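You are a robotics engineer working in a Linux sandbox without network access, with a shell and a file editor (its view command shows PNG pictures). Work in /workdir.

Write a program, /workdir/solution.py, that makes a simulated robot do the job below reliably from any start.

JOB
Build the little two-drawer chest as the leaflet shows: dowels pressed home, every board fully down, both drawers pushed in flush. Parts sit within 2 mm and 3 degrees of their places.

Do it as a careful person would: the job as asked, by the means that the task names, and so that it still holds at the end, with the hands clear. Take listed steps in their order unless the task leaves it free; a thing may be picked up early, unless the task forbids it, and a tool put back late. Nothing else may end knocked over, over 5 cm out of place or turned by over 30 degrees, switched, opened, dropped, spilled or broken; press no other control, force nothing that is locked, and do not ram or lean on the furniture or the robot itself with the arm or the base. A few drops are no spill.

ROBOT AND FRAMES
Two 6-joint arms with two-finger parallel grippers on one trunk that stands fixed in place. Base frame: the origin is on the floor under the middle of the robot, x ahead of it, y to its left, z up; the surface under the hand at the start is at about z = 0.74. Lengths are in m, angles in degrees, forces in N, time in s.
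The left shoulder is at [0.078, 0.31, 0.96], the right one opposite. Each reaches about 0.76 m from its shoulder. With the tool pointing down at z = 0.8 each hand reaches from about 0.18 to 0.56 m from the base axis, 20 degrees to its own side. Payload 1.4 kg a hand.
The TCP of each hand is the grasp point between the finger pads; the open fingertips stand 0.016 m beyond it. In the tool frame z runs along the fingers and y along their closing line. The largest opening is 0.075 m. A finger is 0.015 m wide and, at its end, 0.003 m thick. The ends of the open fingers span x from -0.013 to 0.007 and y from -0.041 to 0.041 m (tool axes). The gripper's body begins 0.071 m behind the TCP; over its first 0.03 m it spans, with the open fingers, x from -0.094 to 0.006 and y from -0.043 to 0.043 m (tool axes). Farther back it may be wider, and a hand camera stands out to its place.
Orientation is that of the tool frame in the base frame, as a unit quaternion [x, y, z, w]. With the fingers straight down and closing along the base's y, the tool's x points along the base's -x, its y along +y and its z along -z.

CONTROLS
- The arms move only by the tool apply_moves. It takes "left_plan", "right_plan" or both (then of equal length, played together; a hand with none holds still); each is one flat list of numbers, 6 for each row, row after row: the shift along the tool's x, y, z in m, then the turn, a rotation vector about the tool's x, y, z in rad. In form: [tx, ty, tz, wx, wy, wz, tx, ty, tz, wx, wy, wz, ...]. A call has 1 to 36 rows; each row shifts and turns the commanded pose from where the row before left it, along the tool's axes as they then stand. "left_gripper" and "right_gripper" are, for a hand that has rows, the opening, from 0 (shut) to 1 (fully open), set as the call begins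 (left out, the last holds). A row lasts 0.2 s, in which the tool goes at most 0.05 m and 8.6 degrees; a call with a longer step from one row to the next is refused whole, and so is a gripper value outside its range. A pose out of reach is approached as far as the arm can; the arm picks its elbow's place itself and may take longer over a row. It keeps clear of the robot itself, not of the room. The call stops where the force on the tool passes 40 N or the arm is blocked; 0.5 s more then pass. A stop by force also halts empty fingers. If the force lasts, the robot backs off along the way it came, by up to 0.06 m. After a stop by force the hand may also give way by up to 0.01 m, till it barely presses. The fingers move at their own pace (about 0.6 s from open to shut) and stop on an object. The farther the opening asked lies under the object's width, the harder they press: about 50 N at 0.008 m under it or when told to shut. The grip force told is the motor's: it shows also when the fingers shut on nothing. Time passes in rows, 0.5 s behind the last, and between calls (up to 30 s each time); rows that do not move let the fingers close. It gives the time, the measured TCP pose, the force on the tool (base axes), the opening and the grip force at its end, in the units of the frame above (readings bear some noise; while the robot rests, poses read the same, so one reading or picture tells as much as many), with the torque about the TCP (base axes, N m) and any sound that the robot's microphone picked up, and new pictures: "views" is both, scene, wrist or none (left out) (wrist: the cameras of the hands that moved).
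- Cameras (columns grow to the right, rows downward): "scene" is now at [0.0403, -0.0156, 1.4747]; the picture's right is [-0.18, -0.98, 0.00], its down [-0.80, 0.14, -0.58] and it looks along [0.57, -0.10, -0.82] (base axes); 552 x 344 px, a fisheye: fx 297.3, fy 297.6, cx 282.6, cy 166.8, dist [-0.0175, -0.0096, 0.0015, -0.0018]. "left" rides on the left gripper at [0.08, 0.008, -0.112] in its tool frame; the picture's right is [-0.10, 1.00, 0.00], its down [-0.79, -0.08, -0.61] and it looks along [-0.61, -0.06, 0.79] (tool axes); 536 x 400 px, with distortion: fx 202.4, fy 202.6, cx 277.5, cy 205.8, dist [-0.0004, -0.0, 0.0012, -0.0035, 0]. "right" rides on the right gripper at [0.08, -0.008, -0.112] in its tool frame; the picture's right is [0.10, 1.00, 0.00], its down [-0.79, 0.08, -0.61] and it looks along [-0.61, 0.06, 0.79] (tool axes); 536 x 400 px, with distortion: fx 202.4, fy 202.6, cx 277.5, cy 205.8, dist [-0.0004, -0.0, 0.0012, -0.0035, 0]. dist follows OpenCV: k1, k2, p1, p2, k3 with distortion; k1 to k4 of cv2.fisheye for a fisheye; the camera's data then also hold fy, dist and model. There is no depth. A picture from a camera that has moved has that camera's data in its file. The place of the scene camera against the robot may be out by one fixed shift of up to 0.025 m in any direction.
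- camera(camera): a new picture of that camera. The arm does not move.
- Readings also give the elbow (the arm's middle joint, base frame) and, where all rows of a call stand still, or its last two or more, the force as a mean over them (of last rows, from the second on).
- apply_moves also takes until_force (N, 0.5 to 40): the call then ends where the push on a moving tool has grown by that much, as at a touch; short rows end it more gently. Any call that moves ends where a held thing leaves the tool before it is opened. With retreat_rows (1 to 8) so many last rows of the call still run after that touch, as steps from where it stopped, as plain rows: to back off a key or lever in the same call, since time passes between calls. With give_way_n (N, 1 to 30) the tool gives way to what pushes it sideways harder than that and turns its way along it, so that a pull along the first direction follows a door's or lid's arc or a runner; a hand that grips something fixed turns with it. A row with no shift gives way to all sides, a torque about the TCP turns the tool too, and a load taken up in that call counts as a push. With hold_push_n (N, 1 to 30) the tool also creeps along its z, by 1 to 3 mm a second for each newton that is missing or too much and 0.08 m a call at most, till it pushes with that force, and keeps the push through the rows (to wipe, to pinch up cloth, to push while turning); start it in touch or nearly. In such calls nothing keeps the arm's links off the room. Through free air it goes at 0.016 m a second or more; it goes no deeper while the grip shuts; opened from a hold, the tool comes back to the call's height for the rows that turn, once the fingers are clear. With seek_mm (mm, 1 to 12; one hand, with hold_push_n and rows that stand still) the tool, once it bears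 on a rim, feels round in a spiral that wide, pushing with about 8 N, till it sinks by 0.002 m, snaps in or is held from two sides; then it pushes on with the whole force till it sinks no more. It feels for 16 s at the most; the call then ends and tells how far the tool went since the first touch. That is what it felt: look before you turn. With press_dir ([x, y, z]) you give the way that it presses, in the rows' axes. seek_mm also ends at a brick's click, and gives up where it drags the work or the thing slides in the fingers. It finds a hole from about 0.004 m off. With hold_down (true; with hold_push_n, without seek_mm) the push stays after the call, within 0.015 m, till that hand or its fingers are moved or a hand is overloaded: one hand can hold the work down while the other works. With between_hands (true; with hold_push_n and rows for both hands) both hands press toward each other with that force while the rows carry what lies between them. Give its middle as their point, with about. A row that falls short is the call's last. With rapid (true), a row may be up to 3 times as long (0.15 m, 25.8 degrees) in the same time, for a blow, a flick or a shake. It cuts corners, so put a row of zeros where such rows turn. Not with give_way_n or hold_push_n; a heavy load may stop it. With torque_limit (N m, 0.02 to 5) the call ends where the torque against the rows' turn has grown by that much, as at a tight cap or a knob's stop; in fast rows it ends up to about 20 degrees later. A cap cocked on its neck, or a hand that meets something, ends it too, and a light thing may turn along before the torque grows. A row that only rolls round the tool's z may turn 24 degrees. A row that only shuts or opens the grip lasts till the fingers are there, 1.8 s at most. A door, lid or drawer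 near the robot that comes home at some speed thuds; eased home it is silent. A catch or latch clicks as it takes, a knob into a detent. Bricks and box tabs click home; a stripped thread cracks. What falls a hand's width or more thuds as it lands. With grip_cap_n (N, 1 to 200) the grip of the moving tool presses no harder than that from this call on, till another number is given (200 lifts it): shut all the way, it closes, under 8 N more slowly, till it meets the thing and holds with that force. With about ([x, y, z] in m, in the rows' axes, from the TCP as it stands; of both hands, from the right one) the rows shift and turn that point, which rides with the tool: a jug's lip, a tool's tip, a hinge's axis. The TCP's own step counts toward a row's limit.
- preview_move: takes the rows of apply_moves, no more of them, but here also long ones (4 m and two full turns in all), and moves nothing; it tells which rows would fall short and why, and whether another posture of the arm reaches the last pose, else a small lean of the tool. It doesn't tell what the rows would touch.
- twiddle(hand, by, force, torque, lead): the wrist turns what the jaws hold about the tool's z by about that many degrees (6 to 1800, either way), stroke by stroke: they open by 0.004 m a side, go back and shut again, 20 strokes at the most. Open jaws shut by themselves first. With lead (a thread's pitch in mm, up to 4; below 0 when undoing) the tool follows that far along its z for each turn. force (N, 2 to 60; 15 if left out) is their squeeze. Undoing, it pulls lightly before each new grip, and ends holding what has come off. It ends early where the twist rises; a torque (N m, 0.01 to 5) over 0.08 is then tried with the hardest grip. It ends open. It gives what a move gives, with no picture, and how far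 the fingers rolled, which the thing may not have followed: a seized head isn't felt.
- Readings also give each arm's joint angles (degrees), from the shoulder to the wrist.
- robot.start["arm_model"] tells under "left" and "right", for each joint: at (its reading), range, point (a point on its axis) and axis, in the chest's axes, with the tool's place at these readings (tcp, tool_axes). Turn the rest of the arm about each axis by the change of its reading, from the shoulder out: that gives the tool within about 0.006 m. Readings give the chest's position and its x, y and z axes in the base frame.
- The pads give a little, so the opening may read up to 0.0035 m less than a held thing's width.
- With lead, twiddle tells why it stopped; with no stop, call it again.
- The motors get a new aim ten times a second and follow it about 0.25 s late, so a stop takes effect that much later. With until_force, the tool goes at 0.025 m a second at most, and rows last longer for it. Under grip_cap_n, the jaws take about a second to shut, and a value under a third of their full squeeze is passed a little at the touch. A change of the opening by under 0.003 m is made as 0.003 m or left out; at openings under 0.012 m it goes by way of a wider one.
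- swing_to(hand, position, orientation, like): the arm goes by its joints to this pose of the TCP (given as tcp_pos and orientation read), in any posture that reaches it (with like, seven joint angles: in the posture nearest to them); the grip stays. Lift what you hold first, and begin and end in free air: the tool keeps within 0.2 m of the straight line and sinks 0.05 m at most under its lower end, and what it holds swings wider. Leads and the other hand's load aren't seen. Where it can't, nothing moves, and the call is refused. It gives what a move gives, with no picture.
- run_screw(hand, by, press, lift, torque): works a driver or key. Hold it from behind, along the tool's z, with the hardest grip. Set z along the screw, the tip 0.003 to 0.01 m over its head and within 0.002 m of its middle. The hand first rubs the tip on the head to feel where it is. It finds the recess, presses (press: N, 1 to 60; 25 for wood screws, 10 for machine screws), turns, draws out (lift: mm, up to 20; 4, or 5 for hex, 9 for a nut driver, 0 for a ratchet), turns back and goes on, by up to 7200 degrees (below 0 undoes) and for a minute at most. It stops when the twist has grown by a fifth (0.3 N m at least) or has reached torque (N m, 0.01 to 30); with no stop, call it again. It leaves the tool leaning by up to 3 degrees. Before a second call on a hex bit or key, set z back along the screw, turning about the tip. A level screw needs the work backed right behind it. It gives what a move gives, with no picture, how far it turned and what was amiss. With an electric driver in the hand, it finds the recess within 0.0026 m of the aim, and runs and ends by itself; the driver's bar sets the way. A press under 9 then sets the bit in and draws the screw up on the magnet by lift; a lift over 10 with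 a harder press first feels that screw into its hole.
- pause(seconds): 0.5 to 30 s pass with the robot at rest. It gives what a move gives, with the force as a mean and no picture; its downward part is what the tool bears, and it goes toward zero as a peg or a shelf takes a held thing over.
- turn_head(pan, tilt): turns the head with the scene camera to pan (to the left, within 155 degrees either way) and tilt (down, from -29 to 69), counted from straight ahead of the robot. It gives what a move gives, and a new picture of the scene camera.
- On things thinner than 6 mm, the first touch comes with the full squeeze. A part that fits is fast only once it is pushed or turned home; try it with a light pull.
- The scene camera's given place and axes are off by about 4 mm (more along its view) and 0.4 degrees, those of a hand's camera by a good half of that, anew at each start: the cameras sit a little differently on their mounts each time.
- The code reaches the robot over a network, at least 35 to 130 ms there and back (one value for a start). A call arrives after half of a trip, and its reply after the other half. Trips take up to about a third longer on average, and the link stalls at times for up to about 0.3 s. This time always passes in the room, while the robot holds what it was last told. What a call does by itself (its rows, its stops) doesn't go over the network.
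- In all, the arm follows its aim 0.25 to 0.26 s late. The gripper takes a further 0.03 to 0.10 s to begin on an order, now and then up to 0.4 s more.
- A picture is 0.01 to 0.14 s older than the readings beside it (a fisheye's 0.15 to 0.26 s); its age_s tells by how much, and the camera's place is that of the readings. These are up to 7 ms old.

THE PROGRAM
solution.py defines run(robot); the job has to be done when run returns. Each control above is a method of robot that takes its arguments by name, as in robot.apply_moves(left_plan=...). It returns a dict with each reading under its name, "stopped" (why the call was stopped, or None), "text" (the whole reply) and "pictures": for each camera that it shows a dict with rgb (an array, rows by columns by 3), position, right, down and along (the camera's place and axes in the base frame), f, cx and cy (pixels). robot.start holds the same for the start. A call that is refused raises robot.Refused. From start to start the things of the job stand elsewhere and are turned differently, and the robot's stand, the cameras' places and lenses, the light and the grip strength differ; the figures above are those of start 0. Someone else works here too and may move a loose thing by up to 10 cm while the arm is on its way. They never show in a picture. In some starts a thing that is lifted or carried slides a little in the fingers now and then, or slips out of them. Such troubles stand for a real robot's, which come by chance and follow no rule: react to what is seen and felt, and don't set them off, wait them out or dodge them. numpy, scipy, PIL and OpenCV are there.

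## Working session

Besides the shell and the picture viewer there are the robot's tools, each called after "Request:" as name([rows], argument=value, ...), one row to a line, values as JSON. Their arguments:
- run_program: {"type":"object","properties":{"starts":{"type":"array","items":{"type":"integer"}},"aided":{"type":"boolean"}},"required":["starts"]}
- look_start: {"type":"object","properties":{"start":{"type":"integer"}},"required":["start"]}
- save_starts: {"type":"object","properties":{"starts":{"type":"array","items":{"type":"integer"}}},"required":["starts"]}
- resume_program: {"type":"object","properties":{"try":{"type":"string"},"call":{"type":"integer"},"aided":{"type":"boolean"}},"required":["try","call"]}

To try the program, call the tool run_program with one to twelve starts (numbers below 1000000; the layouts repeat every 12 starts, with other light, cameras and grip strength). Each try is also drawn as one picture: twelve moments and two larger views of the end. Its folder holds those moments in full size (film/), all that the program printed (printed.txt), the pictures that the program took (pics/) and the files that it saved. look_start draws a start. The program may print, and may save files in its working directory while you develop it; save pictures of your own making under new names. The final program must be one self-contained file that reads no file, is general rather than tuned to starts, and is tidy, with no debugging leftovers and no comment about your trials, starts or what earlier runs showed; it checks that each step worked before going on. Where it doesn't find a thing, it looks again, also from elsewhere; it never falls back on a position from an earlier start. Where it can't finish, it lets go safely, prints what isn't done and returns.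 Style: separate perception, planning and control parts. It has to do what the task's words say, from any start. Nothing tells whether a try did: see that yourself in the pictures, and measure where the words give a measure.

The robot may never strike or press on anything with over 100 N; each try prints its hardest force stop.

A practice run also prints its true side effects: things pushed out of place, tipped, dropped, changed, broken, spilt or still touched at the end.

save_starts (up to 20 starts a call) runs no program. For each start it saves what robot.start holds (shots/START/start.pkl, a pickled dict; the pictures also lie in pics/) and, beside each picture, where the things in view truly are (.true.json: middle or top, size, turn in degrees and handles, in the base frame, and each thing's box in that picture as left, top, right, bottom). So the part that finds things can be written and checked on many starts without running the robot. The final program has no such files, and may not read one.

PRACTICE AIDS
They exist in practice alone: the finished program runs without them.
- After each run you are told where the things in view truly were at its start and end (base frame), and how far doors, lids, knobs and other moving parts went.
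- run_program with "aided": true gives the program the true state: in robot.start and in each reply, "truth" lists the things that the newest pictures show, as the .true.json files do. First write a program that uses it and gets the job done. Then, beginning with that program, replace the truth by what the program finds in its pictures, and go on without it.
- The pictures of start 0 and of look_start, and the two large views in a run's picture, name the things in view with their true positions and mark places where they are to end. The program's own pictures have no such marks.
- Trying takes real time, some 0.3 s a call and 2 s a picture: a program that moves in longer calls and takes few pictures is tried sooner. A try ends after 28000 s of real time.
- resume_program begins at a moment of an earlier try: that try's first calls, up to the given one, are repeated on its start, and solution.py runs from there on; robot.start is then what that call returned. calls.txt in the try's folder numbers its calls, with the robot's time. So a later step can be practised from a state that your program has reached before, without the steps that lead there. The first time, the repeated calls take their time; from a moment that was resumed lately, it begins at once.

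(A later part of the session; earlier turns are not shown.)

```bash
cd /workdir; cat src/c_arm.py src/g_grips.py
```

```text
# ======================================================================================
# The arms: kinematics in the robot's base frame, and the shape of a hand
# ======================================================================================

SHOULDER = {'left': np.array([0.06, 0.3, 0.96]), 'right': np.array([0.06, -0.3, 0.96])}
SHOULDER_OUT, UPPER_ARM, FOREARM, FOREARM_BEND, WRIST = 0.0191, 0.264, 0.2531, 0.2398, 0.0748
TOOL = np.array([0.0441, 0, 0.1654])
JOINT_LOW = np.array([-120, -60, 27, -81, -80, -110]) * DEG
JOINT_HIGH = np.array([120, 105, 165, 81, 80, 110]) * DEG
STIFFNESS = np.array([350, 350, 350, 20, 20, 20.0])
STICKING = np.array([0.06, 0.28, 0.1, 0.45, 0.4, 0.38]) * DEG
FULL_OPENING = 0.075
TIP = 0.016


def chain(q, hand):
    """The joints' places and axes, and the tool's pose."""
    R1 = rot_z(q[0])
    R2, R3, R4 = R1 @ rot_y(q[1]), R1 @ rot_y(q[1] + q[2] - FOREARM_BEND), R1 @ rot_y(q[1] + q[2] + q[3])
    R6 = R4 @ rot_x(q[4]) @ rot_z(q[5])
    shoulder = SHOULDER[hand] + SHOULDER_OUT * R1[:, 0]
    elbow = shoulder + UPPER_ARM * R2[:, 2]
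    wrist = elbow + FOREARM * R3[:, 2]
    hub = wrist + WRIST * R4[:, 2]
    places = np.array([SHOULDER[hand], shoulder, elbow, wrist, hub, hub])
    axes = np.array([R1[:, 2], R1[:, 1], R1[:, 1], R1[:, 1], R4[:, 0], R6[:, 2]])
    return places, axes, pose(hub + R6 @ TOOL, R6)


def forward(q, hand):
    return chain(q, hand)[2]


def jacobian(q, hand, point=(0, 0, 0)):
    """Shift and turn (base axes) of a point of the tool for a turn of each joint."""
    places, axes, tool = chain(q, hand)
    return np.vstack([np.cross(axes, apply(tool, point) - places).T, axes.T])


def backward(T, hand):
    """Joint angles for one or many tool poses; NaN beyond the arm's length."""
    R = T[..., :3, :3]
    hub = T[..., :3, 3] - R @ TOOL - SHOULDER[hand]
    q0 = np.arctan2(hub[..., 1], hub[..., 0])
    c, s = np.cos(q0)[..., None], np.sin(q0)[..., None]
    ahead, aside = c * R[..., 0, :] + s * R[..., 1, :], c * R[..., 1, :] - s * R[..., 0, :]
    pitch = np.arctan2(ahead[..., 2], R[..., 2, 2]) % (2 * np.pi)
    out = np.hypot(hub[..., 0], hub[..., 1]) - SHOULDER_OUT - WRIST * np.sin(pitch)
    up = hub[..., 2] - WRIST * np.cos(pitch)
    cosine = (out ** 2 + up ** 2 - UPPER_ARM ** 2 - FOREARM ** 2) / (2 * UPPER_ARM * FOREARM)
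    bend = np.where(np.abs(cosine) < 1, np.arccos(np.clip(cosine, -1, 1)), np.nan)
    q1 = np.arctan2(out, up) - np.arctan2(FOREARM * np.sin(bend), UPPER_ARM + FOREARM * np.cos(bend))
    q2 = bend + FOREARM_BEND
    return np.stack([q0, q1, q2, pitch - q1 - q2, -np.arcsin(np.clip(aside[..., 2], -1, 1)),
                     np.arctan2(aside[..., 0], aside[..., 1])], axis=-1)


def read_joints(reply, hand):
    """Joint angles that agree best with the rounded readings of joints, elbow and tool."""
    angles = reply[hand + '_joint angles']
    side = -1 if hand == 'left' else 1
    q = np.array([side * angles[0], angles[1], angles[3], angles[4], side * (angles[5] - 90), side * angles[6]]) * DEG
    places, axes, tool = chain(q, hand)
    elbow = np.cross(axes, places[2] - places).T * [1, 1, 0, 0, 0, 0]
    turn = Rotation.from_quat(reply[hand + '_orientation']).as_matrix() @ tool[:3, :3].T
    J = np.vstack([np.eye(6), jacobian(q, hand), elbow[:2]])
    gap = np.r_[np.zeros(6), reply[hand + '_tcp_pos'] - tool[:3, 3], rotvec(turn), (reply[hand + '_elbow'] - places[2])[:2]]
    weight = 1 / np.r_[[0.04 * DEG] * 6, [0.06 * MM] * 3, [0.05 * DEG] * 3, [0.12 * MM] * 2]
    return q + np.linalg.lstsq(J * weight[:, None], gap * weight, rcond=None)[0]


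def joint_room(q):
    """How far the nearest joint is from its limit; negative if beyond it or out of reach."""
    return np.nan_to_num(np.minimum(q - JOINT_LOW, JOINT_HIGH - q), nan=-1.0).min(axis=-1)


def tool_axes(azimuth, tilt, roll=0.0):
    """Fingers down, tilted forward toward the azimuth with the camera underneath, then rolled."""
    return rot_z(azimuth) @ rot_y(-tilt) @ np.diag([-1.0, 1, -1]) @ rot_z(roll)


# Along a finger, in millimetres: z in the tool frame, x of its back edge, its thickness.
FINGER = np.array([(16, -6, 3), (12, -10, 3.7), (8, -13.5, 4.5), (0, -20.5, 6.2), (-10, -30, 9.5), (-20, -41, 12.5),
                   (-32, -58, 16), (-42, -80, 19), (-54, -94, 23), (-68, -94, 25)])
FINGER_FRONT = 6
HAND_BOXES = [(-94, 7, -44, 44, -101, -68, BLACK), (-76, -12, -32, 32, -200, -101, BLACK),
              (-12, 70, -10, 10, -134, -122, BLACK), (66, 100, -22, 22, -138, -114, BLACK), (72, 92, -22, 22, -114, -104, BLACK)]


def hand_boxes(width):
    """Boxes round a hand that is open this wide."""
    half = width / MM / 2
    boxes = list(HAND_BOXES)
    for (z1, front, thin), (z0, back, thick) in zip(FINGER[:-1], FINGER[1:]):
        outer, edge = half + (thin + thick) / 2, (front + back) / 2
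        boxes += [(edge, FINGER_FRONT, low, high, z0, z1, BLACK) for low, high in ((half, outer), (-outer, -half))]
    return boxes


def make_hand(hand, width, at):
    part = Part(hand + ' hand', hand_boxes(width), at=at, edges=False)
    part.hand = hand
    return part


def make_fingertips(width, at):
    """The ends of both fingers, as their camera sees them."""
    half = width / MM / 2 + 0.4
    corners = np.array([(x, half + y, z) for z, back, thick in ((16, -5.5, 2.75), (2, -18.5, 5.5))
                        for x in (back, 5.2) for y in (0, thick)])
    return Part('fingertips', rounds=[(corners * [1, side, 1], BLACK) for side in (1, -1)], at=at)


class Arm:
    """One arm: its readings, its command, the side of its gears' play, and the sag of its joints."""

    def __init__(self, hand, reply):
        self.hand = hand
        self.q = self.command = read_joints(reply, hand)
        self.command_known = True
        self.sense, self.sag = np.zeros(6), np.zeros(6)
        self.read(reply)

    def read(self, reply):
        """Takes in new readings and tells how far the joints have gone."""
        before, self.q = self.q, read_joints(reply, self.hand)
        moved = self.q - before
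        self.sense = np.clip(self.sense + moved / (0.12 * DEG) * (np.abs(moved) > 0.07 * DEG), -1, 1)
        lead = self.command - self.q
        self.sag = np.clip(self.sag, lead - 1.3 * STICKING, lead + 1.3 * STICKING)
        self.width = reply[self.hand + '_width']
        self.force = np.array(reply.get(self.hand + '_mean force', reply[self.hand + '_wrist_force']))
        return np.linalg.norm(moved)


# ======================================================================================
# Planning: ways to hold the parts
# ======================================================================================

TIP_CORNERS = np.array([[FINGER_FRONT, 0, 16], [FINGER[0, 1], 0, 16]]) * MM
TIP_MIDDLE = TIP_CORNERS.mean(axis=0)
FLIP = pose(R=rot_x(np.pi))
DOWEL_END = np.array([0, 0, 0.015])
PAD_DEPTH = 0.0033
# For each tilt of the hand, the middle and the half length of the pad's stretch that meets a lying dowel.
PAD_CHORD = np.array([(-28, -8, 8), (-15, -2.9, 8.6), (0, -1.7, 7.6), (15, 0.4, 6.3), (30, 3.8, 3.8), (45, 6, 3.3)])


class Grips:
    """Tool poses in some part's frame, with their merits and the hand's opening."""

    def __init__(self, opening, options):
        self.opening = opening
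        self.tools, self.merits = (np.array(column) for column in zip(*options))


def tips_at(point, R, x, opening=0.0):
    """The tool pose with this x of the fingertips over a point and their lowest corner level with it."""
    over = R @ [x, 0, TIP]
    lowest = (TIP_CORNERS @ R[2]).min() - abs(R[2, 1]) * (opening / 2 + FINGER[0, 2] * MM)
    return pose(point - np.r_[over[:2], lowest], R)


def axial_grip(lean, overlap):
    """Pose in the tool frame of a dowel that is held by so much of its length, with its z pointing out."""
    R = rot_y(lean)
    pad = TIP_MIDDLE - [0.002, 0, 0.007]
    return pose(pad + R[:, 2] * (((TIP_CORNERS - pad) @ R[:, 2]).max() + DOWEL_END[2] - overlap), R)


def spun(T, count=24):
    """A pose turned about its own z by equal steps."""
    return np.array([T @ pose(R=rot_z(a)) for a in np.linspace(0, 2 * np.pi, count, endpoint=False)])


def stands(dowel):
    return abs(dowel.pose[2, 2]) > 0.8


def standing_grips(point, overlap, leans):
    """Ways to hold a dowel by its upper end while it stands with its middle at a point; the first lean is the best."""
    return Grips(0.02, [(tool, -abs(lean - leans[0]) / 5) for lean in leans
                        for tool in spun(pose(point) @ FLIP) @ inverse(axial_grip(lean * DEG, overlap))])


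def free_end_grips(place):
    """Ways to take a lying dowel that leave one of its ends free."""
    middle, axis = place[:3, 3], place[:3, 2]
    turns = [(way, tilt, tool_axes(np.arctan2(way[1], way[0]), tilt * DEG)) for way in (axis, -axis) for tilt in (0, 8, 16)]
    return Grips(0.018, [(tips_at(middle + 0.0045 * way - [0, 0, PAD_DEPTH], R, FINGER_FRONT * MM), -abs(tilt - 5) / 20)
                         for way, tilt, R in turns])


def plumb(tool, grip, foot):
    """The tool pose near a given one at which the held dowel stands upright with its foot at a point."""
    axis = tool[:3, :3] @ grip[:3, 2]
    turn = np.cross(axis, [0, 0, -1])
    R = rot_about(turn / np.sinc(np.arccos(np.clip(-axis[2], -1, 1)) / np.pi)) @ tool[:3, :3]
    return pose(foot - R @ apply(grip, DOWEL_END), R)


def clamped(grip, lengthwise):
    """A dowel's pose in the tool frame once the shut fingers have drawn it in line, with z toward its free end."""
    axis = np.array([0.0, 1, 0]) if lengthwise else unit(grip[:3, 2] * [1, 0, 1])
    middle = grip[:3, 3] * [1, 0, 1]
    axis = axis if axis @ (middle - TIP_MIDDLE + [0.002, 0, 0.004]) >= 0 else -axis
    across = np.array([1.0, 0, 0]) if lengthwise else np.array([axis[2], 0, -axis[0]])
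    return pose(middle, np.c_[across, np.cross(axis, across), axis])


def squeeze_grip(dowel, settings):
    """Any closing of the fingers on a lying dowel: its tool pose, opening, tolerance and merit.

    The settings are the azimuth, tilt and lean of the hand, the dowel's offsets along and across
    the pads, and the spare opening.
    """
    azimuth, tilt, lean, along, across, spare = settings
    R = rot_z(azimuth) @ rot_x(lean) @ tool_axes(0, tilt)
    axis = np.abs(dowel.pose[:3, 2] @ rot_z(azimuth))
    skew = np.arctan2(axis[1], axis[0])
    opening = 0.008 * axis[0] + 0.029 * axis[1] + spare
    middle, half = (np.interp(tilt / DEG, PAD_CHORD[:, 0], PAD_CHORD[:, i]) * MM for i in (1, 2))
    point = dowel.pose[:3, 3] + rot_z(azimuth) @ [along, across, -PAD_DEPTH]
    tolerance = min(spare / 2 - abs(across) + 0.001, half - abs(along) + 0.001 + 0.008 * axis[0] ** 2)
    shallow = abs(np.sin(lean)) * (opening / 2 + 0.003 + 0.015 * axis[1])
    merit = -np.interp(skew / DEG, [0, 25, 50, 70, 90], [0, 0.4, 2, 1.5, 0.2]) - abs(tilt) - (shallow / 0.0014) ** 2
    return tips_at(point, R, middle, opening), opening, tolerance, merit - abs(along) / 0.012


def wall_grips(start, end, depth, opening, best=0.5, tilts=(-24, -12, 0, 12, 24, 36)):
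    """Ways to take a wall from above, between two points (in millimetres) of its upper edge."""
    start, end = np.array(start) * MM, np.array(end) * MM
    length = np.linalg.norm(end - start)
    options = []
    for way in (end - start, start - end):
        for tilt in tilts:
            R = tool_axes(np.arctan2(way[1], way[0]), tilt * DEG)
            for share in np.linspace(0, 1, 2 * int(length / 0.04) + 1):
                point = start + share * (end - start) - [0, 0, depth]
                options.append((pose(point - R @ TIP_MIDDLE, R), -abs(tilt - 8) / 20 - abs(share - best) * length / 0.04))
    return Grips(opening, options)
```

```bash
cd /workdir; cat src/h_planner.py src/i_control.py
```

```text
# ======================================================================================
# Planning: room to move, routes, grasps, meetings of the hands, and views
# ======================================================================================

def surface(lo, hi, spacing):
    """Points on the faces of a box."""
    counts = np.maximum(np.ceil((hi - lo) / spacing).astype(int), 1)
    cells = np.stack(np.meshgrid(*(np.arange(n + 1) for n in counts)), axis=-1).reshape(-1, 3)
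    return lo + (hi - lo) * cells[np.any((cells == 0) | (cells == counts), axis=1)] / counts


class Space:
    """Tells how far a hand, with what it carries, stays from some obstacles."""

    BOXES = make_hand('', 0, None).boxes
    HAND = np.vstack([surface(lo, hi, min(0.005 + 0.2 * (TIP - hi[2]), 0.017)) for lo, hi, _ in BOXES])
    OPENS = np.vstack([np.tile([0, np.sign(lo[1] + hi[1]) / 2, 0], (len(surface(lo, hi, min(0.005 + 0.2 * (TIP - hi[2]), 0.017))), 1))
                       for lo, hi, _ in BOXES])

    def __init__(self, obstacles, load=None):
        self.solids = Solids(obstacles)
        self.points, self.opens = self.HAND, self.OPENS
        self.margin = 0.03 * (TIP - self.HAND[:, 2])
        if load:
            carried = apply(load.grip, np.vstack([surface(lo, hi, 0.015) for lo, hi, _ in load.boxes + load.bulk]))
            self.points, self.opens = np.vstack([self.points, carried]), np.vstack([self.opens, 0 * carried])
            self.margin = np.r_[self.margin, np.zeros(len(carried))]

    def cloud(self, tools, opening):
        return apply(tools, self.points + np.asarray(opening)[..., None, None] * self.opens)

    def clearance(self, tools, opening, far=0.035):
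        return (self.solids.distance(self.cloud(tools, opening), far) - self.margin).min(axis=-1)

    def leeway(self, tools, opening):
        """How far off sideways a hand may be when it comes down to these poses."""
        lower = np.zeros(self.margin.shape + (3,))
        lower[:, 2] = self.margin
        return np.min([(self.solids.distance(self.cloud(raised(tools, up), opening) - lower, 0.01, 8) - self.margin / 2).min(axis=-1)
                       for up in (0, 0.025)], axis=0)


def safety(leeway):
    """A score for the room to be off: 0 if ample, less if tight, falling fast once there is none."""
    return np.interp(leeway / MM, [-100, -2, 0, 1, 2, 3, 4], [-300, -16, -8, -4.5, -2, -0.6, 0])


def comfort(q):
    """A score for joint angles: 0 well inside their limits, less near them, minus infinity beyond."""
    room = joint_room(q)
    return np.where(room > 0, 3 * np.sqrt(np.clip(room / (12 * DEG), 0, 1)) - 3, -np.inf)


class Choice:
    """A chosen way to hold something; the tool's pose is in the frame of the grips it came from."""

    def __init__(self, score=-np.inf, hand=None, tool=None, opening=0.0):
        self.score, self.hand, self.tool, self.opening = score, hand, tool, opening

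    def __bool__(self):
        return bool(self.score > -14)


def best_of(choices):
    return max(choices, key=lambda choice: choice.score, default=Choice())


def other(hand):
    return HANDS[1 - HANDS.index(hand)]


class Planner:
    def __init__(self, world, cal, arms):
        self.world, self.cal, self.arms = world, cal, arms
        self.random = np.random.default_rng(0)

    def tool(self, hand):
        return self.cal.tool(hand, self.arms[hand].q, self.arms[hand].sense)

    def hand(self, hand):
        return make_hand(hand, self.arms[hand].width, self.tool(hand))

    def things(self, ignore=()):
        """All that stands on the table."""
        return [part for part in [self.world.room, *self.world.parts()] if not part.hand and part not in ignore]

    def space(self, hand):
        """The room that a hand has now, with its load, among the things and the other hand."""
        beside = [part for part in (self.hand(other(hand)), self.world.load(other(hand))) if part]
        return Space(self.things() + beside, self.world.load(hand))

    def near(self, hand, tool):
        """Whether the other hand is near a pose of this one, or near its way there."""
        way = np.linspace(self.tool(hand)[:3, 3], tool[:3, 3], 6)
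        return np.linalg.norm((way - self.tool(other(hand))[:3, 3])[:, :2], axis=1).min() < 0.3

    def ease(self, hand, tools, rise=0.03):
        """The comfort of the joints at some tool poses and above them."""
        return np.minimum(comfort(self.cal.joints(hand, tools)), comfort(self.cal.joints(hand, raised(tools, rise))) + 1)

    def lifted(self, hand, q, height):
        """Joint angles that put the tool higher, drawn in and tilted as far as that takes."""
        tool = self.cal.tool(hand, q)
        outward = self.cal.board()[:3, :3].T @ [np.cos(q[0]), np.sin(q[0]), 0]
        options = [pose(tool[:3, 3] + height * ([0, 0, 1] - inward * outward),
                        rot_about(tilt * DEG * np.cross(outward, [0, 0, 1])) @ tool[:3, :3])
                   for tilt in (0, 8, 16, 26, 38) for inward in (0, 0.4, 1)]
        joints = self.cal.joints(hand, np.array(options))
        return joints[np.argmax(joint_room(joints) > min(0, joint_room(q)))]

    def route(self, hand, goal, opening):
        """Joint angles along a free way to the goal, and the clearance at each."""
        start, space = self.arms[hand].q, self.space(hand)
        ends = space.clearance(self.cal.tool(hand, np.array([start, goal])), opening).min() - 0.001
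        ups = [[[self.lifted(hand, q, h) for h in (0.025, 0.05, 0.09, 0.13)[:n]] for n in range(5)] for q in (start, goal)]
        ways = [[start, *a, *b[::-1], goal] for a in ups[0] for b in ups[1]]
        for _ in range(30):
            a, b = (up[self.random.integers(1, 5)] for up in ups)
            via = (a[-1] + b[-1]) / 2 + self.random.normal([0, -10, -5, 0, 0, 0], [12, 12, 15, 20, 15, 20]) * DEG
            ways.append([start, *a, np.clip(via, JOINT_LOW, JOINT_HIGH), *b[::-1], goal])
        levers = np.array([0.4, 0.4, 0.35, 0.25, 0.18, 0.12])
        lengths = [np.linalg.norm(np.diff(way, axis=0) * levers, axis=1) for way in ways]
        best, lowest = None, np.inf
        for i in np.argsort([length.sum() for length in lengths]):
            if lengths[i].sum() < lowest and np.all(np.isfinite(ways[i])):
                path = np.vstack([start] + [np.linspace(a, b, int(length / 0.015) + 2)[1:]
                                            for a, b, length in zip(ways[i], ways[i][1:], lengths[i])])
                clear = space.clearance(self.cal.tool(hand, path), opening)
                cost = lengths[i].sum() * (1 + 25 * np.mean(np.square(np.maximum(1 - clear / 0.025, 0))))
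                cost += 1000 * max(min(ends, 0.004) - clear.min(), 0)
                if clear.min() > min(ends, 0.001) and cost < lowest:
                    best, lowest = (path, clear), cost
        if best is None:
            raise Trouble(f'the {hand} hand finds no free way')
        return best

    def choose(self, hand, grips, places, ignore=()):
        """The best of the grips for a part that is to be taken or left at each of some places."""
        tools = np.array(places)[:, None] @ grips.tools
        scores = grips.merits + self.ease(hand, tools).sum(axis=0)
        space, best = Space(self.things(ignore)), Choice()
        order = np.argsort(-scores)
        for batch in np.array_split(order, len(order) // 12 + 1):
            if scores[batch[0]] > max(best.score, -14):
                rated = scores[batch] + safety(space.leeway(tools[:, batch], grips.opening).min(axis=0))
                best = best_of([best, Choice(rated.max(), hand, grips.tools[batch[rated.argmax()]], grips.opening)])
        return best

    def search(self, hand, make, low, high, ignore):
        """The best of a family of grips, by a random search that narrows round the good ones."""
        space = Space(self.things(ignore))
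        settings, kept = self.random.uniform(low, high, (500, len(low))), []
        for width in (0.1, 0.06, 0.04, 0.02, 0):
            tools, openings, tolerances, merits = (np.array(column) for column in zip(*map(make, settings)))
            scores = merits + self.ease(hand, tools)
            hopeful = np.argsort(-scores - safety(tolerances))[:70 if kept else 160]
            hopeful = hopeful[np.isfinite(scores[hopeful])]
            if len(hopeful):
                leeways = np.minimum(space.leeway(tools[hopeful], openings[hopeful]), tolerances[hopeful])
                kept += zip(scores[hopeful] + safety(leeways), hopeful, settings[hopeful], tools[hopeful], openings[hopeful])
            kept = sorted(kept, key=lambda entry: -entry[0])[:round(4 + 80 * width)]
            if not kept:
                return Choice()
            parents = np.array([entry[2] for entry in kept])[self.random.integers(len(kept), size=100)]
            reach = width * np.r_[2, np.subtract(high, low)[1:]]
            settings = np.clip(parents + self.random.normal(size=parents.shape) * reach, low, high)
        return Choice(kept[0][0], hand, *kept[0][3:])

    def squeeze(self, hand, dowel):
        """The best way for a hand to take a lying dowel at all."""
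        return self.search(hand, lambda settings: squeeze_grip(dowel, settings),
                           [-3.5, -28 * DEG, -10 * DEG, -0.008, -0.003, 0.004], [3.5, 50 * DEG, 10 * DEG, 0.008, 0.003, 0.011], [dowel])

    def meeting(self, dowel, leans, overlap):
        """Poses of giver and taker for passing a held dowel, and the taker's lean; the overlap shrinks if it must."""
        giver, taker = dowel.hand, other(dowel.hand)
        hands, space = Space([make_hand(giver, 0.016, np.eye(4))]), Space(self.things())
        for overlap in np.arange(overlap, 0.008, -0.001):
            offsets = np.vstack([spun(dowel.grip @ FLIP) @ inverse(axial_grip(lean, overlap)) for lean in leans])
            gaps = (hands.solids.distance(hands.cloud(offsets, 0.018)) - 5 * hands.margin).min(axis=1)
            if np.sum(gaps > 0.0015) >= 4:
                break
        side = 1 if giver == 'left' else -1
        low, high = np.array([[0.32, -0.15, 0.86, -110, -10, -110], [0.5, 0.15, 1.06, 10, 100, 110]])
        draws = self.random.uniform(low, high, (3000, 6))
        for width in (0.08, 0.03, 0):
            tools = inverse(self.cal.board()) @ np.array([
                pose(d[:3], tool_axes(side * d[3] * DEG, d[4] * DEG, d[5] * DEG)) for d in draws])[:, None]
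            takers = tools @ offsets
            scores = np.where(gaps > 0, 400 * np.minimum(gaps, 0.003), -np.inf) - 8 * tools[..., 2, 3]
            scores += comfort(self.cal.joints(taker, shifted(takers, 0.05 * (tools @ dowel.grip)[..., :3, 2])))
            for hand, T in ((giver, tools), (taker, takers)):
                q, camera = self.cal.joints(hand, T), T @ inverse(self.cal.fingers[hand])
                scores += comfort(q) - np.nan_to_num(np.abs(q[..., 4]) + 0.3 * np.abs(q[..., 5]))
                scores += np.minimum(-camera[..., 2, 2], 0.4)
                scores += 60 * np.minimum(np.minimum(camera[..., 2, 3], apply(T, -TOOL)[..., 2] - 0.03) - 0.13, 0)
            parents = draws[np.argsort(-scores.max(axis=1))[:30]]
            draws = np.clip(np.repeat(parents, 25, axis=0) + self.random.normal(size=(750, 6)) * width * (high - low), low, high)
        for flat in np.argsort(-scores, axis=None)[:2000:5]:
            i, j = np.unravel_index(flat, scores.shape)
            if np.isfinite(scores[i, j]) and space.clearance(np.array([tools[i, 0], takers[i, j]]), 0.02, 0.06).min() > 0.025:
                return tools[i, 0], takers[i, j], leans[j * len(leans) // len(offsets)]
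        return None

    def view(self, hand, points, weights):
        """The tool pose whose camera shows most of some weighted points, and how much that is."""
        count, base = 500, self.cal.board()
        aims = points[self.random.choice(len(points), count, p=weights / weights.sum())]
        draws = self.random.uniform([-70, -10, -100, 0.13], [70, 45, 100, 0.26], (count, 4))
        seat = inverse(self.cal.fingers[hand])
        tools = []
        for aim, (swing, tilt, roll, distance) in zip(aims, draws):
            outward = aim - apply(inverse(base), SHOULDER[hand])
            R = tool_axes(np.arctan2(outward[1], outward[0]) + swing * DEG, tilt * DEG, roll * DEG)
            ray = unit([self.random.uniform(-0.5, 0.5), self.random.uniform(0.1, 0.6), 1])
            tools.append(pose(aim - R @ apply(seat, distance * ray), R))
        tools = np.array(tools)
        joints = self.cal.joints(hand, tools)
        tools, joints = (values[joint_room(joints) > 3 * DEG] for values in (tools, joints))
        local = apply(inverse(tools @ seat), points)
        framed = np.all(np.abs(local[..., :2]) < [1.15, 0.85] * local[..., 2:], axis=-1)
        worth = framed * weights * np.minimum(1, 0.18 / np.maximum(np.linalg.norm(local, axis=-1), 0.01)) ** 2
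        near = np.exp(-0.15 * np.linalg.norm(joints - self.arms[hand].q, axis=1))
        space, best, tried = Space(self.things(), self.world.load(hand)), (None, 0), 0
        for i in np.argsort(-worth.sum(axis=1) * near):
            if tried > 40 or worth[i].sum() * near[i] <= best[1]:
                break
            if space.clearance(tools[i], self.arms[hand].width) > 0.02:
                tried += 1
                eye = (tools[i] @ seat)[:3, 3]
                solids = Solids(self.things()[1:] + [make_hand(hand, self.arms[hand].width, tools[i])])
                gain = worth[i][solids.cast(eye, points - eye)[0] > 0.98].sum() * near[i]
                if gain > best[1]:
                    best = tools[i], gain
        return best


# ======================================================================================
# Control: moving the soft arms, gripping, pressing and looking
# ======================================================================================

def rows_along(hand, joints):
    tools = [forward(q, hand) for q in joints]
    return np.array([step_between(a, b) for a, b in zip(tools, tools[1:])])


def paced(paths, steps):
    """Joint angles, row by row, along the hands' paths: with given row lengths, starting and ending gently."""
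    moves = np.array([rows_along(hand, path) for hand, path in paths.items()])
    sizes = np.maximum(np.linalg.norm(moves[..., :3], axis=2), np.linalg.norm(moves[..., 3:], axis=2) / 3.2).max(axis=0)
    run = np.r_[0, np.cumsum(sizes / steps + 1e-9)]
    for count in itertools.count(1):
        speeds = np.minimum(1, np.minimum(np.arange(1, count + 1) / 2, np.arange(count, 0, -1) / 3))
        if speeds.sum() >= run[-1]:
            break
    marks = np.r_[0, np.cumsum(speeds), speeds.sum()] * run[-1] / speeds.sum()
    return {hand: np.array([np.interp(marks, run, column) for column in path.T]).T for hand, path in paths.items()}


def parked(hand):
    """Joint angles that keep a hand out of the way and out of the scene camera's view."""
    side = 1 if hand == 'left' else -1
    return backward(pose([0.28, side * 0.53, 0.97], tool_axes(side * 20 * DEG, 15 * DEG)), hand)


class Rig:
    """Works the robot, and keeps the world and the calibration in step with it."""

    def __init__(self, robot, world):
        self.robot, self.world = robot, world
        self.arms = {hand: Arm(hand, robot.start) for hand in HANDS}
        self.cal = Calibration({hand: inverse(forward(arm.q, hand)) @ Picture(robot.start['pictures'][hand]).given
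                                for hand, arm in self.arms.items()})
        self.plan = Planner(world, self.cal, self.arms)
        self.tool = self.plan.tool

    def call(self, name, **arguments):
        try:
            reply = getattr(self.robot, name)(**arguments)
        except self.robot.Refused as refusal:
            raise Trouble(f'{name} was refused: {refusal}')
        for hand, arm in self.arms.items():
            if hand + '_tcp_pos' in reply:
                moved = arm.read(reply)
                if moved > 0.15 * DEG:
                    self.cal.travelled(hand, moved)
        self.carry()
        return reply

    def carry(self):
        for part in self.world.parts():
            if part.hand:
                part.pose = self.tool(part.hand) @ part.grip

    def send(self, joints, opening=None, **options):
        """One call of rows through the joint angles of one or both hands; raises Trouble if they do not all run."""
        for hand, path in joints.items():
            options[hand + '_plan'] = rows_along(hand, path).ravel().tolist()
            if opening is not None:
                options[hand + '_gripper'] = float(np.clip(opening / FULL_OPENING, 0, 1))
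            self.arms[hand].command = path[-1]
        try:
            reply = self.call('apply_moves', **options)
            fault = reply['stopped'] or next((key for key in reply if 'hand out of reach' in key), None)
            if fault:
                raise Trouble(fault)
        except Trouble:
            for hand in joints:
                self.forget_command(hand)
            raise
        return reply

    def hold_still(self, *hands, rows=1, **options):
        return self.send({hand: [self.arms[hand].command] * (rows + 1) for hand in hands}, **options)

    def forget_command(self, hand):
        arm = self.arms[hand]
        arm.command, arm.command_known, arm.sag = arm.q, False, np.zeros(6)

    def follow(self, paths, steps, opening=None):
        joints = paced({hand: np.vstack([self.arms[hand].command, path]) for hand, path in paths.items()}, steps)
        for first in range(0, min(map(len, joints.values())) - 1, 36):
            self.send({hand: path[first:first + 37] for hand, path in joints.items()}, opening)

    def regain_command(self, hand):
        """Puts the command where the arm is, after a call that has left it unknown."""
        arm = self.arms[hand]
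        if not arm.command_known:
            tool, arm.command = forward(arm.q, hand), arm.q
            self.call('swing_to', hand=hand, position=tool[:3, 3].tolist(),
                      orientation=Rotation.from_matrix(tool[:3, :3]).as_quat().tolist())
            arm.command_known = True

    def move(self, hand, goal, opening=None):
        """Takes a hand to some joint angles, along a free way."""
        arm = self.arms[hand]
        if not np.all(np.isfinite(goal)):
            raise Trouble(f'the {hand} hand does not reach')
        self.regain_command(hand)
        path, clear = self.plan.route(hand, goal, max(arm.width, opening or 0))
        steps = np.clip(1.2 * np.minimum(clear[1:], clear[:-1]), 0.008, 0.03 if self.world.load(hand) else 0.04)
        fade = np.clip(np.linspace(4, -4, len(path)), 0, 1)[:, None]
        last = np.clip((path[-1] - path[max(-4, -len(path))]) / STICKING, -1, 1)
        path = path + fade * (arm.command - arm.q) + fade[::-1] * 0.8 * STICKING * last
        arm.sag = np.zeros(6)
        self.follow({hand: path[1:]}, steps, opening)

    def travel(self, hand, tool, opening=None):
        self.move(hand, self.cal.joints(hand, tool), opening)

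    def park(self, *hands):
        for hand in hands:
            if np.abs(self.arms[hand].q - parked(hand)).max() > 5 * DEG:
                self.move(hand, parked(hand))

    def course(self, hand, goal, force=(0, 0, 0), point=TIP_MIDDLE):
        """Commands that move a hand straight to a pose, leading each joint by its friction and by a force to be added."""
        self.regain_command(hand)
        arm = self.arms[hand]
        start, shares = self.tool(hand) @ pose(point), np.linspace(0, 1, 9)
        tools = np.array([blend(start, goal @ pose(point), share) for share in shares]) @ pose(-point)
        path = self.cal.joints(hand, tools, arm.sense)
        way = path[-1] - path[0]
        path += self.cal.joints(hand, goal, np.where(np.abs(way) > 0.15 * DEG, np.sign(way), arm.sense)) - path[-1]
        if not np.all(np.isfinite(path)):
            raise Trouble(f'the {hand} hand does not reach')
        moving = np.abs(way) > np.array([0.03, 0.03, 0.04, 0.06, 0.08, 0.25]) * DEG
        lead = arm.command - arm.q
        taut = (lead - arm.sag) * np.sign(way) > 0.5 * STICKING
        lead = np.where(moving & ~taut, arm.sag + STICKING * np.sign(way), lead)
        extra = jacobian(path[-1], hand, point)[:3].T @ self.cal.board()[:3, :3] @ force / STIFFNESS
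        path = path[1:] + lead + shares[1:, None] * extra
        path[-1] = np.where(moving, path[-1], arm.command + extra)
        return path

    def glide(self, hand, goal, step=0.008, **options):
        self.follow({hand: self.course(hand, goal, **options)}, step)

    def error(self, hand, goal, point=TIP_MIDDLE):
        """How far a point of the hand is from where the goal puts it."""
        return apply(self.tool(hand), point) - apply(goal, point)

    def settle(self, hand, goal, point=TIP_MIDDLE, within=0.0008, tries=4, way=(0, 0, 1)):
        """Corrects a hand until a point of it is where the goal puts it; along a given way it may be further off."""
        for _ in range(tries):
            error = self.error(hand, goal, point)
            askew = np.linalg.norm(step_between(self.tool(hand), goal)[3:])
            if np.linalg.norm(error - 0.6 * (error @ way) * np.asarray(way)) < within and askew < 1.0 * DEG:
                break
            self.glide(hand, goal, point=point)

    def relax(self, *hands):
        """Takes back the commands to where the arms are, so that they no longer push."""
        for hand in hands:
            self.regain_command(hand)
        self.follow({hand: [self.arms[hand].q] for hand in hands}, 0.015)
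        for hand in hands:
            self.arms[hand].sag = np.zeros(6)

    def rise(self, hand, height, step=0.01):
        """Lifts a hand straight up, or as nearly so as the arm can."""
        self.glide(hand, self.cal.tool(hand, self.plan.lifted(hand, self.arms[hand].q, height)), step)

    def press(self, hand, force, way=(0, 0, -1), rows=8, **options):
        """Presses along a direction of the board frame, and tells if something snapped home."""
        try:
            reply = self.hold_still(hand, rows=rows, hold_push_n=force,
                                    press_dir=(self.tool(hand)[:3, :3].T @ way).tolist(), **options)
        finally:
            self.forget_command(hand)
        return 'snap' in str(reply.get('heard'))

    def set_fingers(self, hand, opening, **options):
        self.hold_still(hand, opening=opening, **options)
        return self.arms[hand].width

    def attach(self, hand, part):
        part.hand, part.grip = hand, inverse(self.tool(hand)) @ part.pose

    def release(self, hand, opening):
        load = self.world.load(hand)
        if load:
            load.hand = None
        self.set_fingers(hand, opening)

    def look(self, *hands):
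        """Takes pictures and refines the calibration and the parts; tells the pictures and the parts seen."""
        reply = self.hold_still(*hands, views='wrist')
        pictures = [Picture(reply['pictures'][hand], hand) for hand in hands]
        for picture in pictures:
            arm = self.arms[picture.hand]
            picture.pose, picture.cov, _ = self.cal.expect(arm.hand, arm.q, arm.sense)
        blockers = [self.world.room] + [self.plan.hand(hand) for hand in HANDS]
        tools = {hand: self.tool(hand) for hand in HANDS}
        parts = self.world.parts()
        seen = refine(pictures, parts, parts[1:], blockers)
        for picture in pictures:
            picture.blockers, picture.solids = blockers, Solids(parts + blockers[1:])
            tools[picture.hand] = picture.pose @ self.cal.fingers[picture.hand]
            if picture.sound:
                self.cal.learn(picture.hand, self.arms[picture.hand].q, self.arms[picture.hand].sense, picture)
        for part in seen:
            if part.hand:
                part.grip = inverse(tools[part.hand]) @ part.pose
        self.carry()
        return pictures, seen
```

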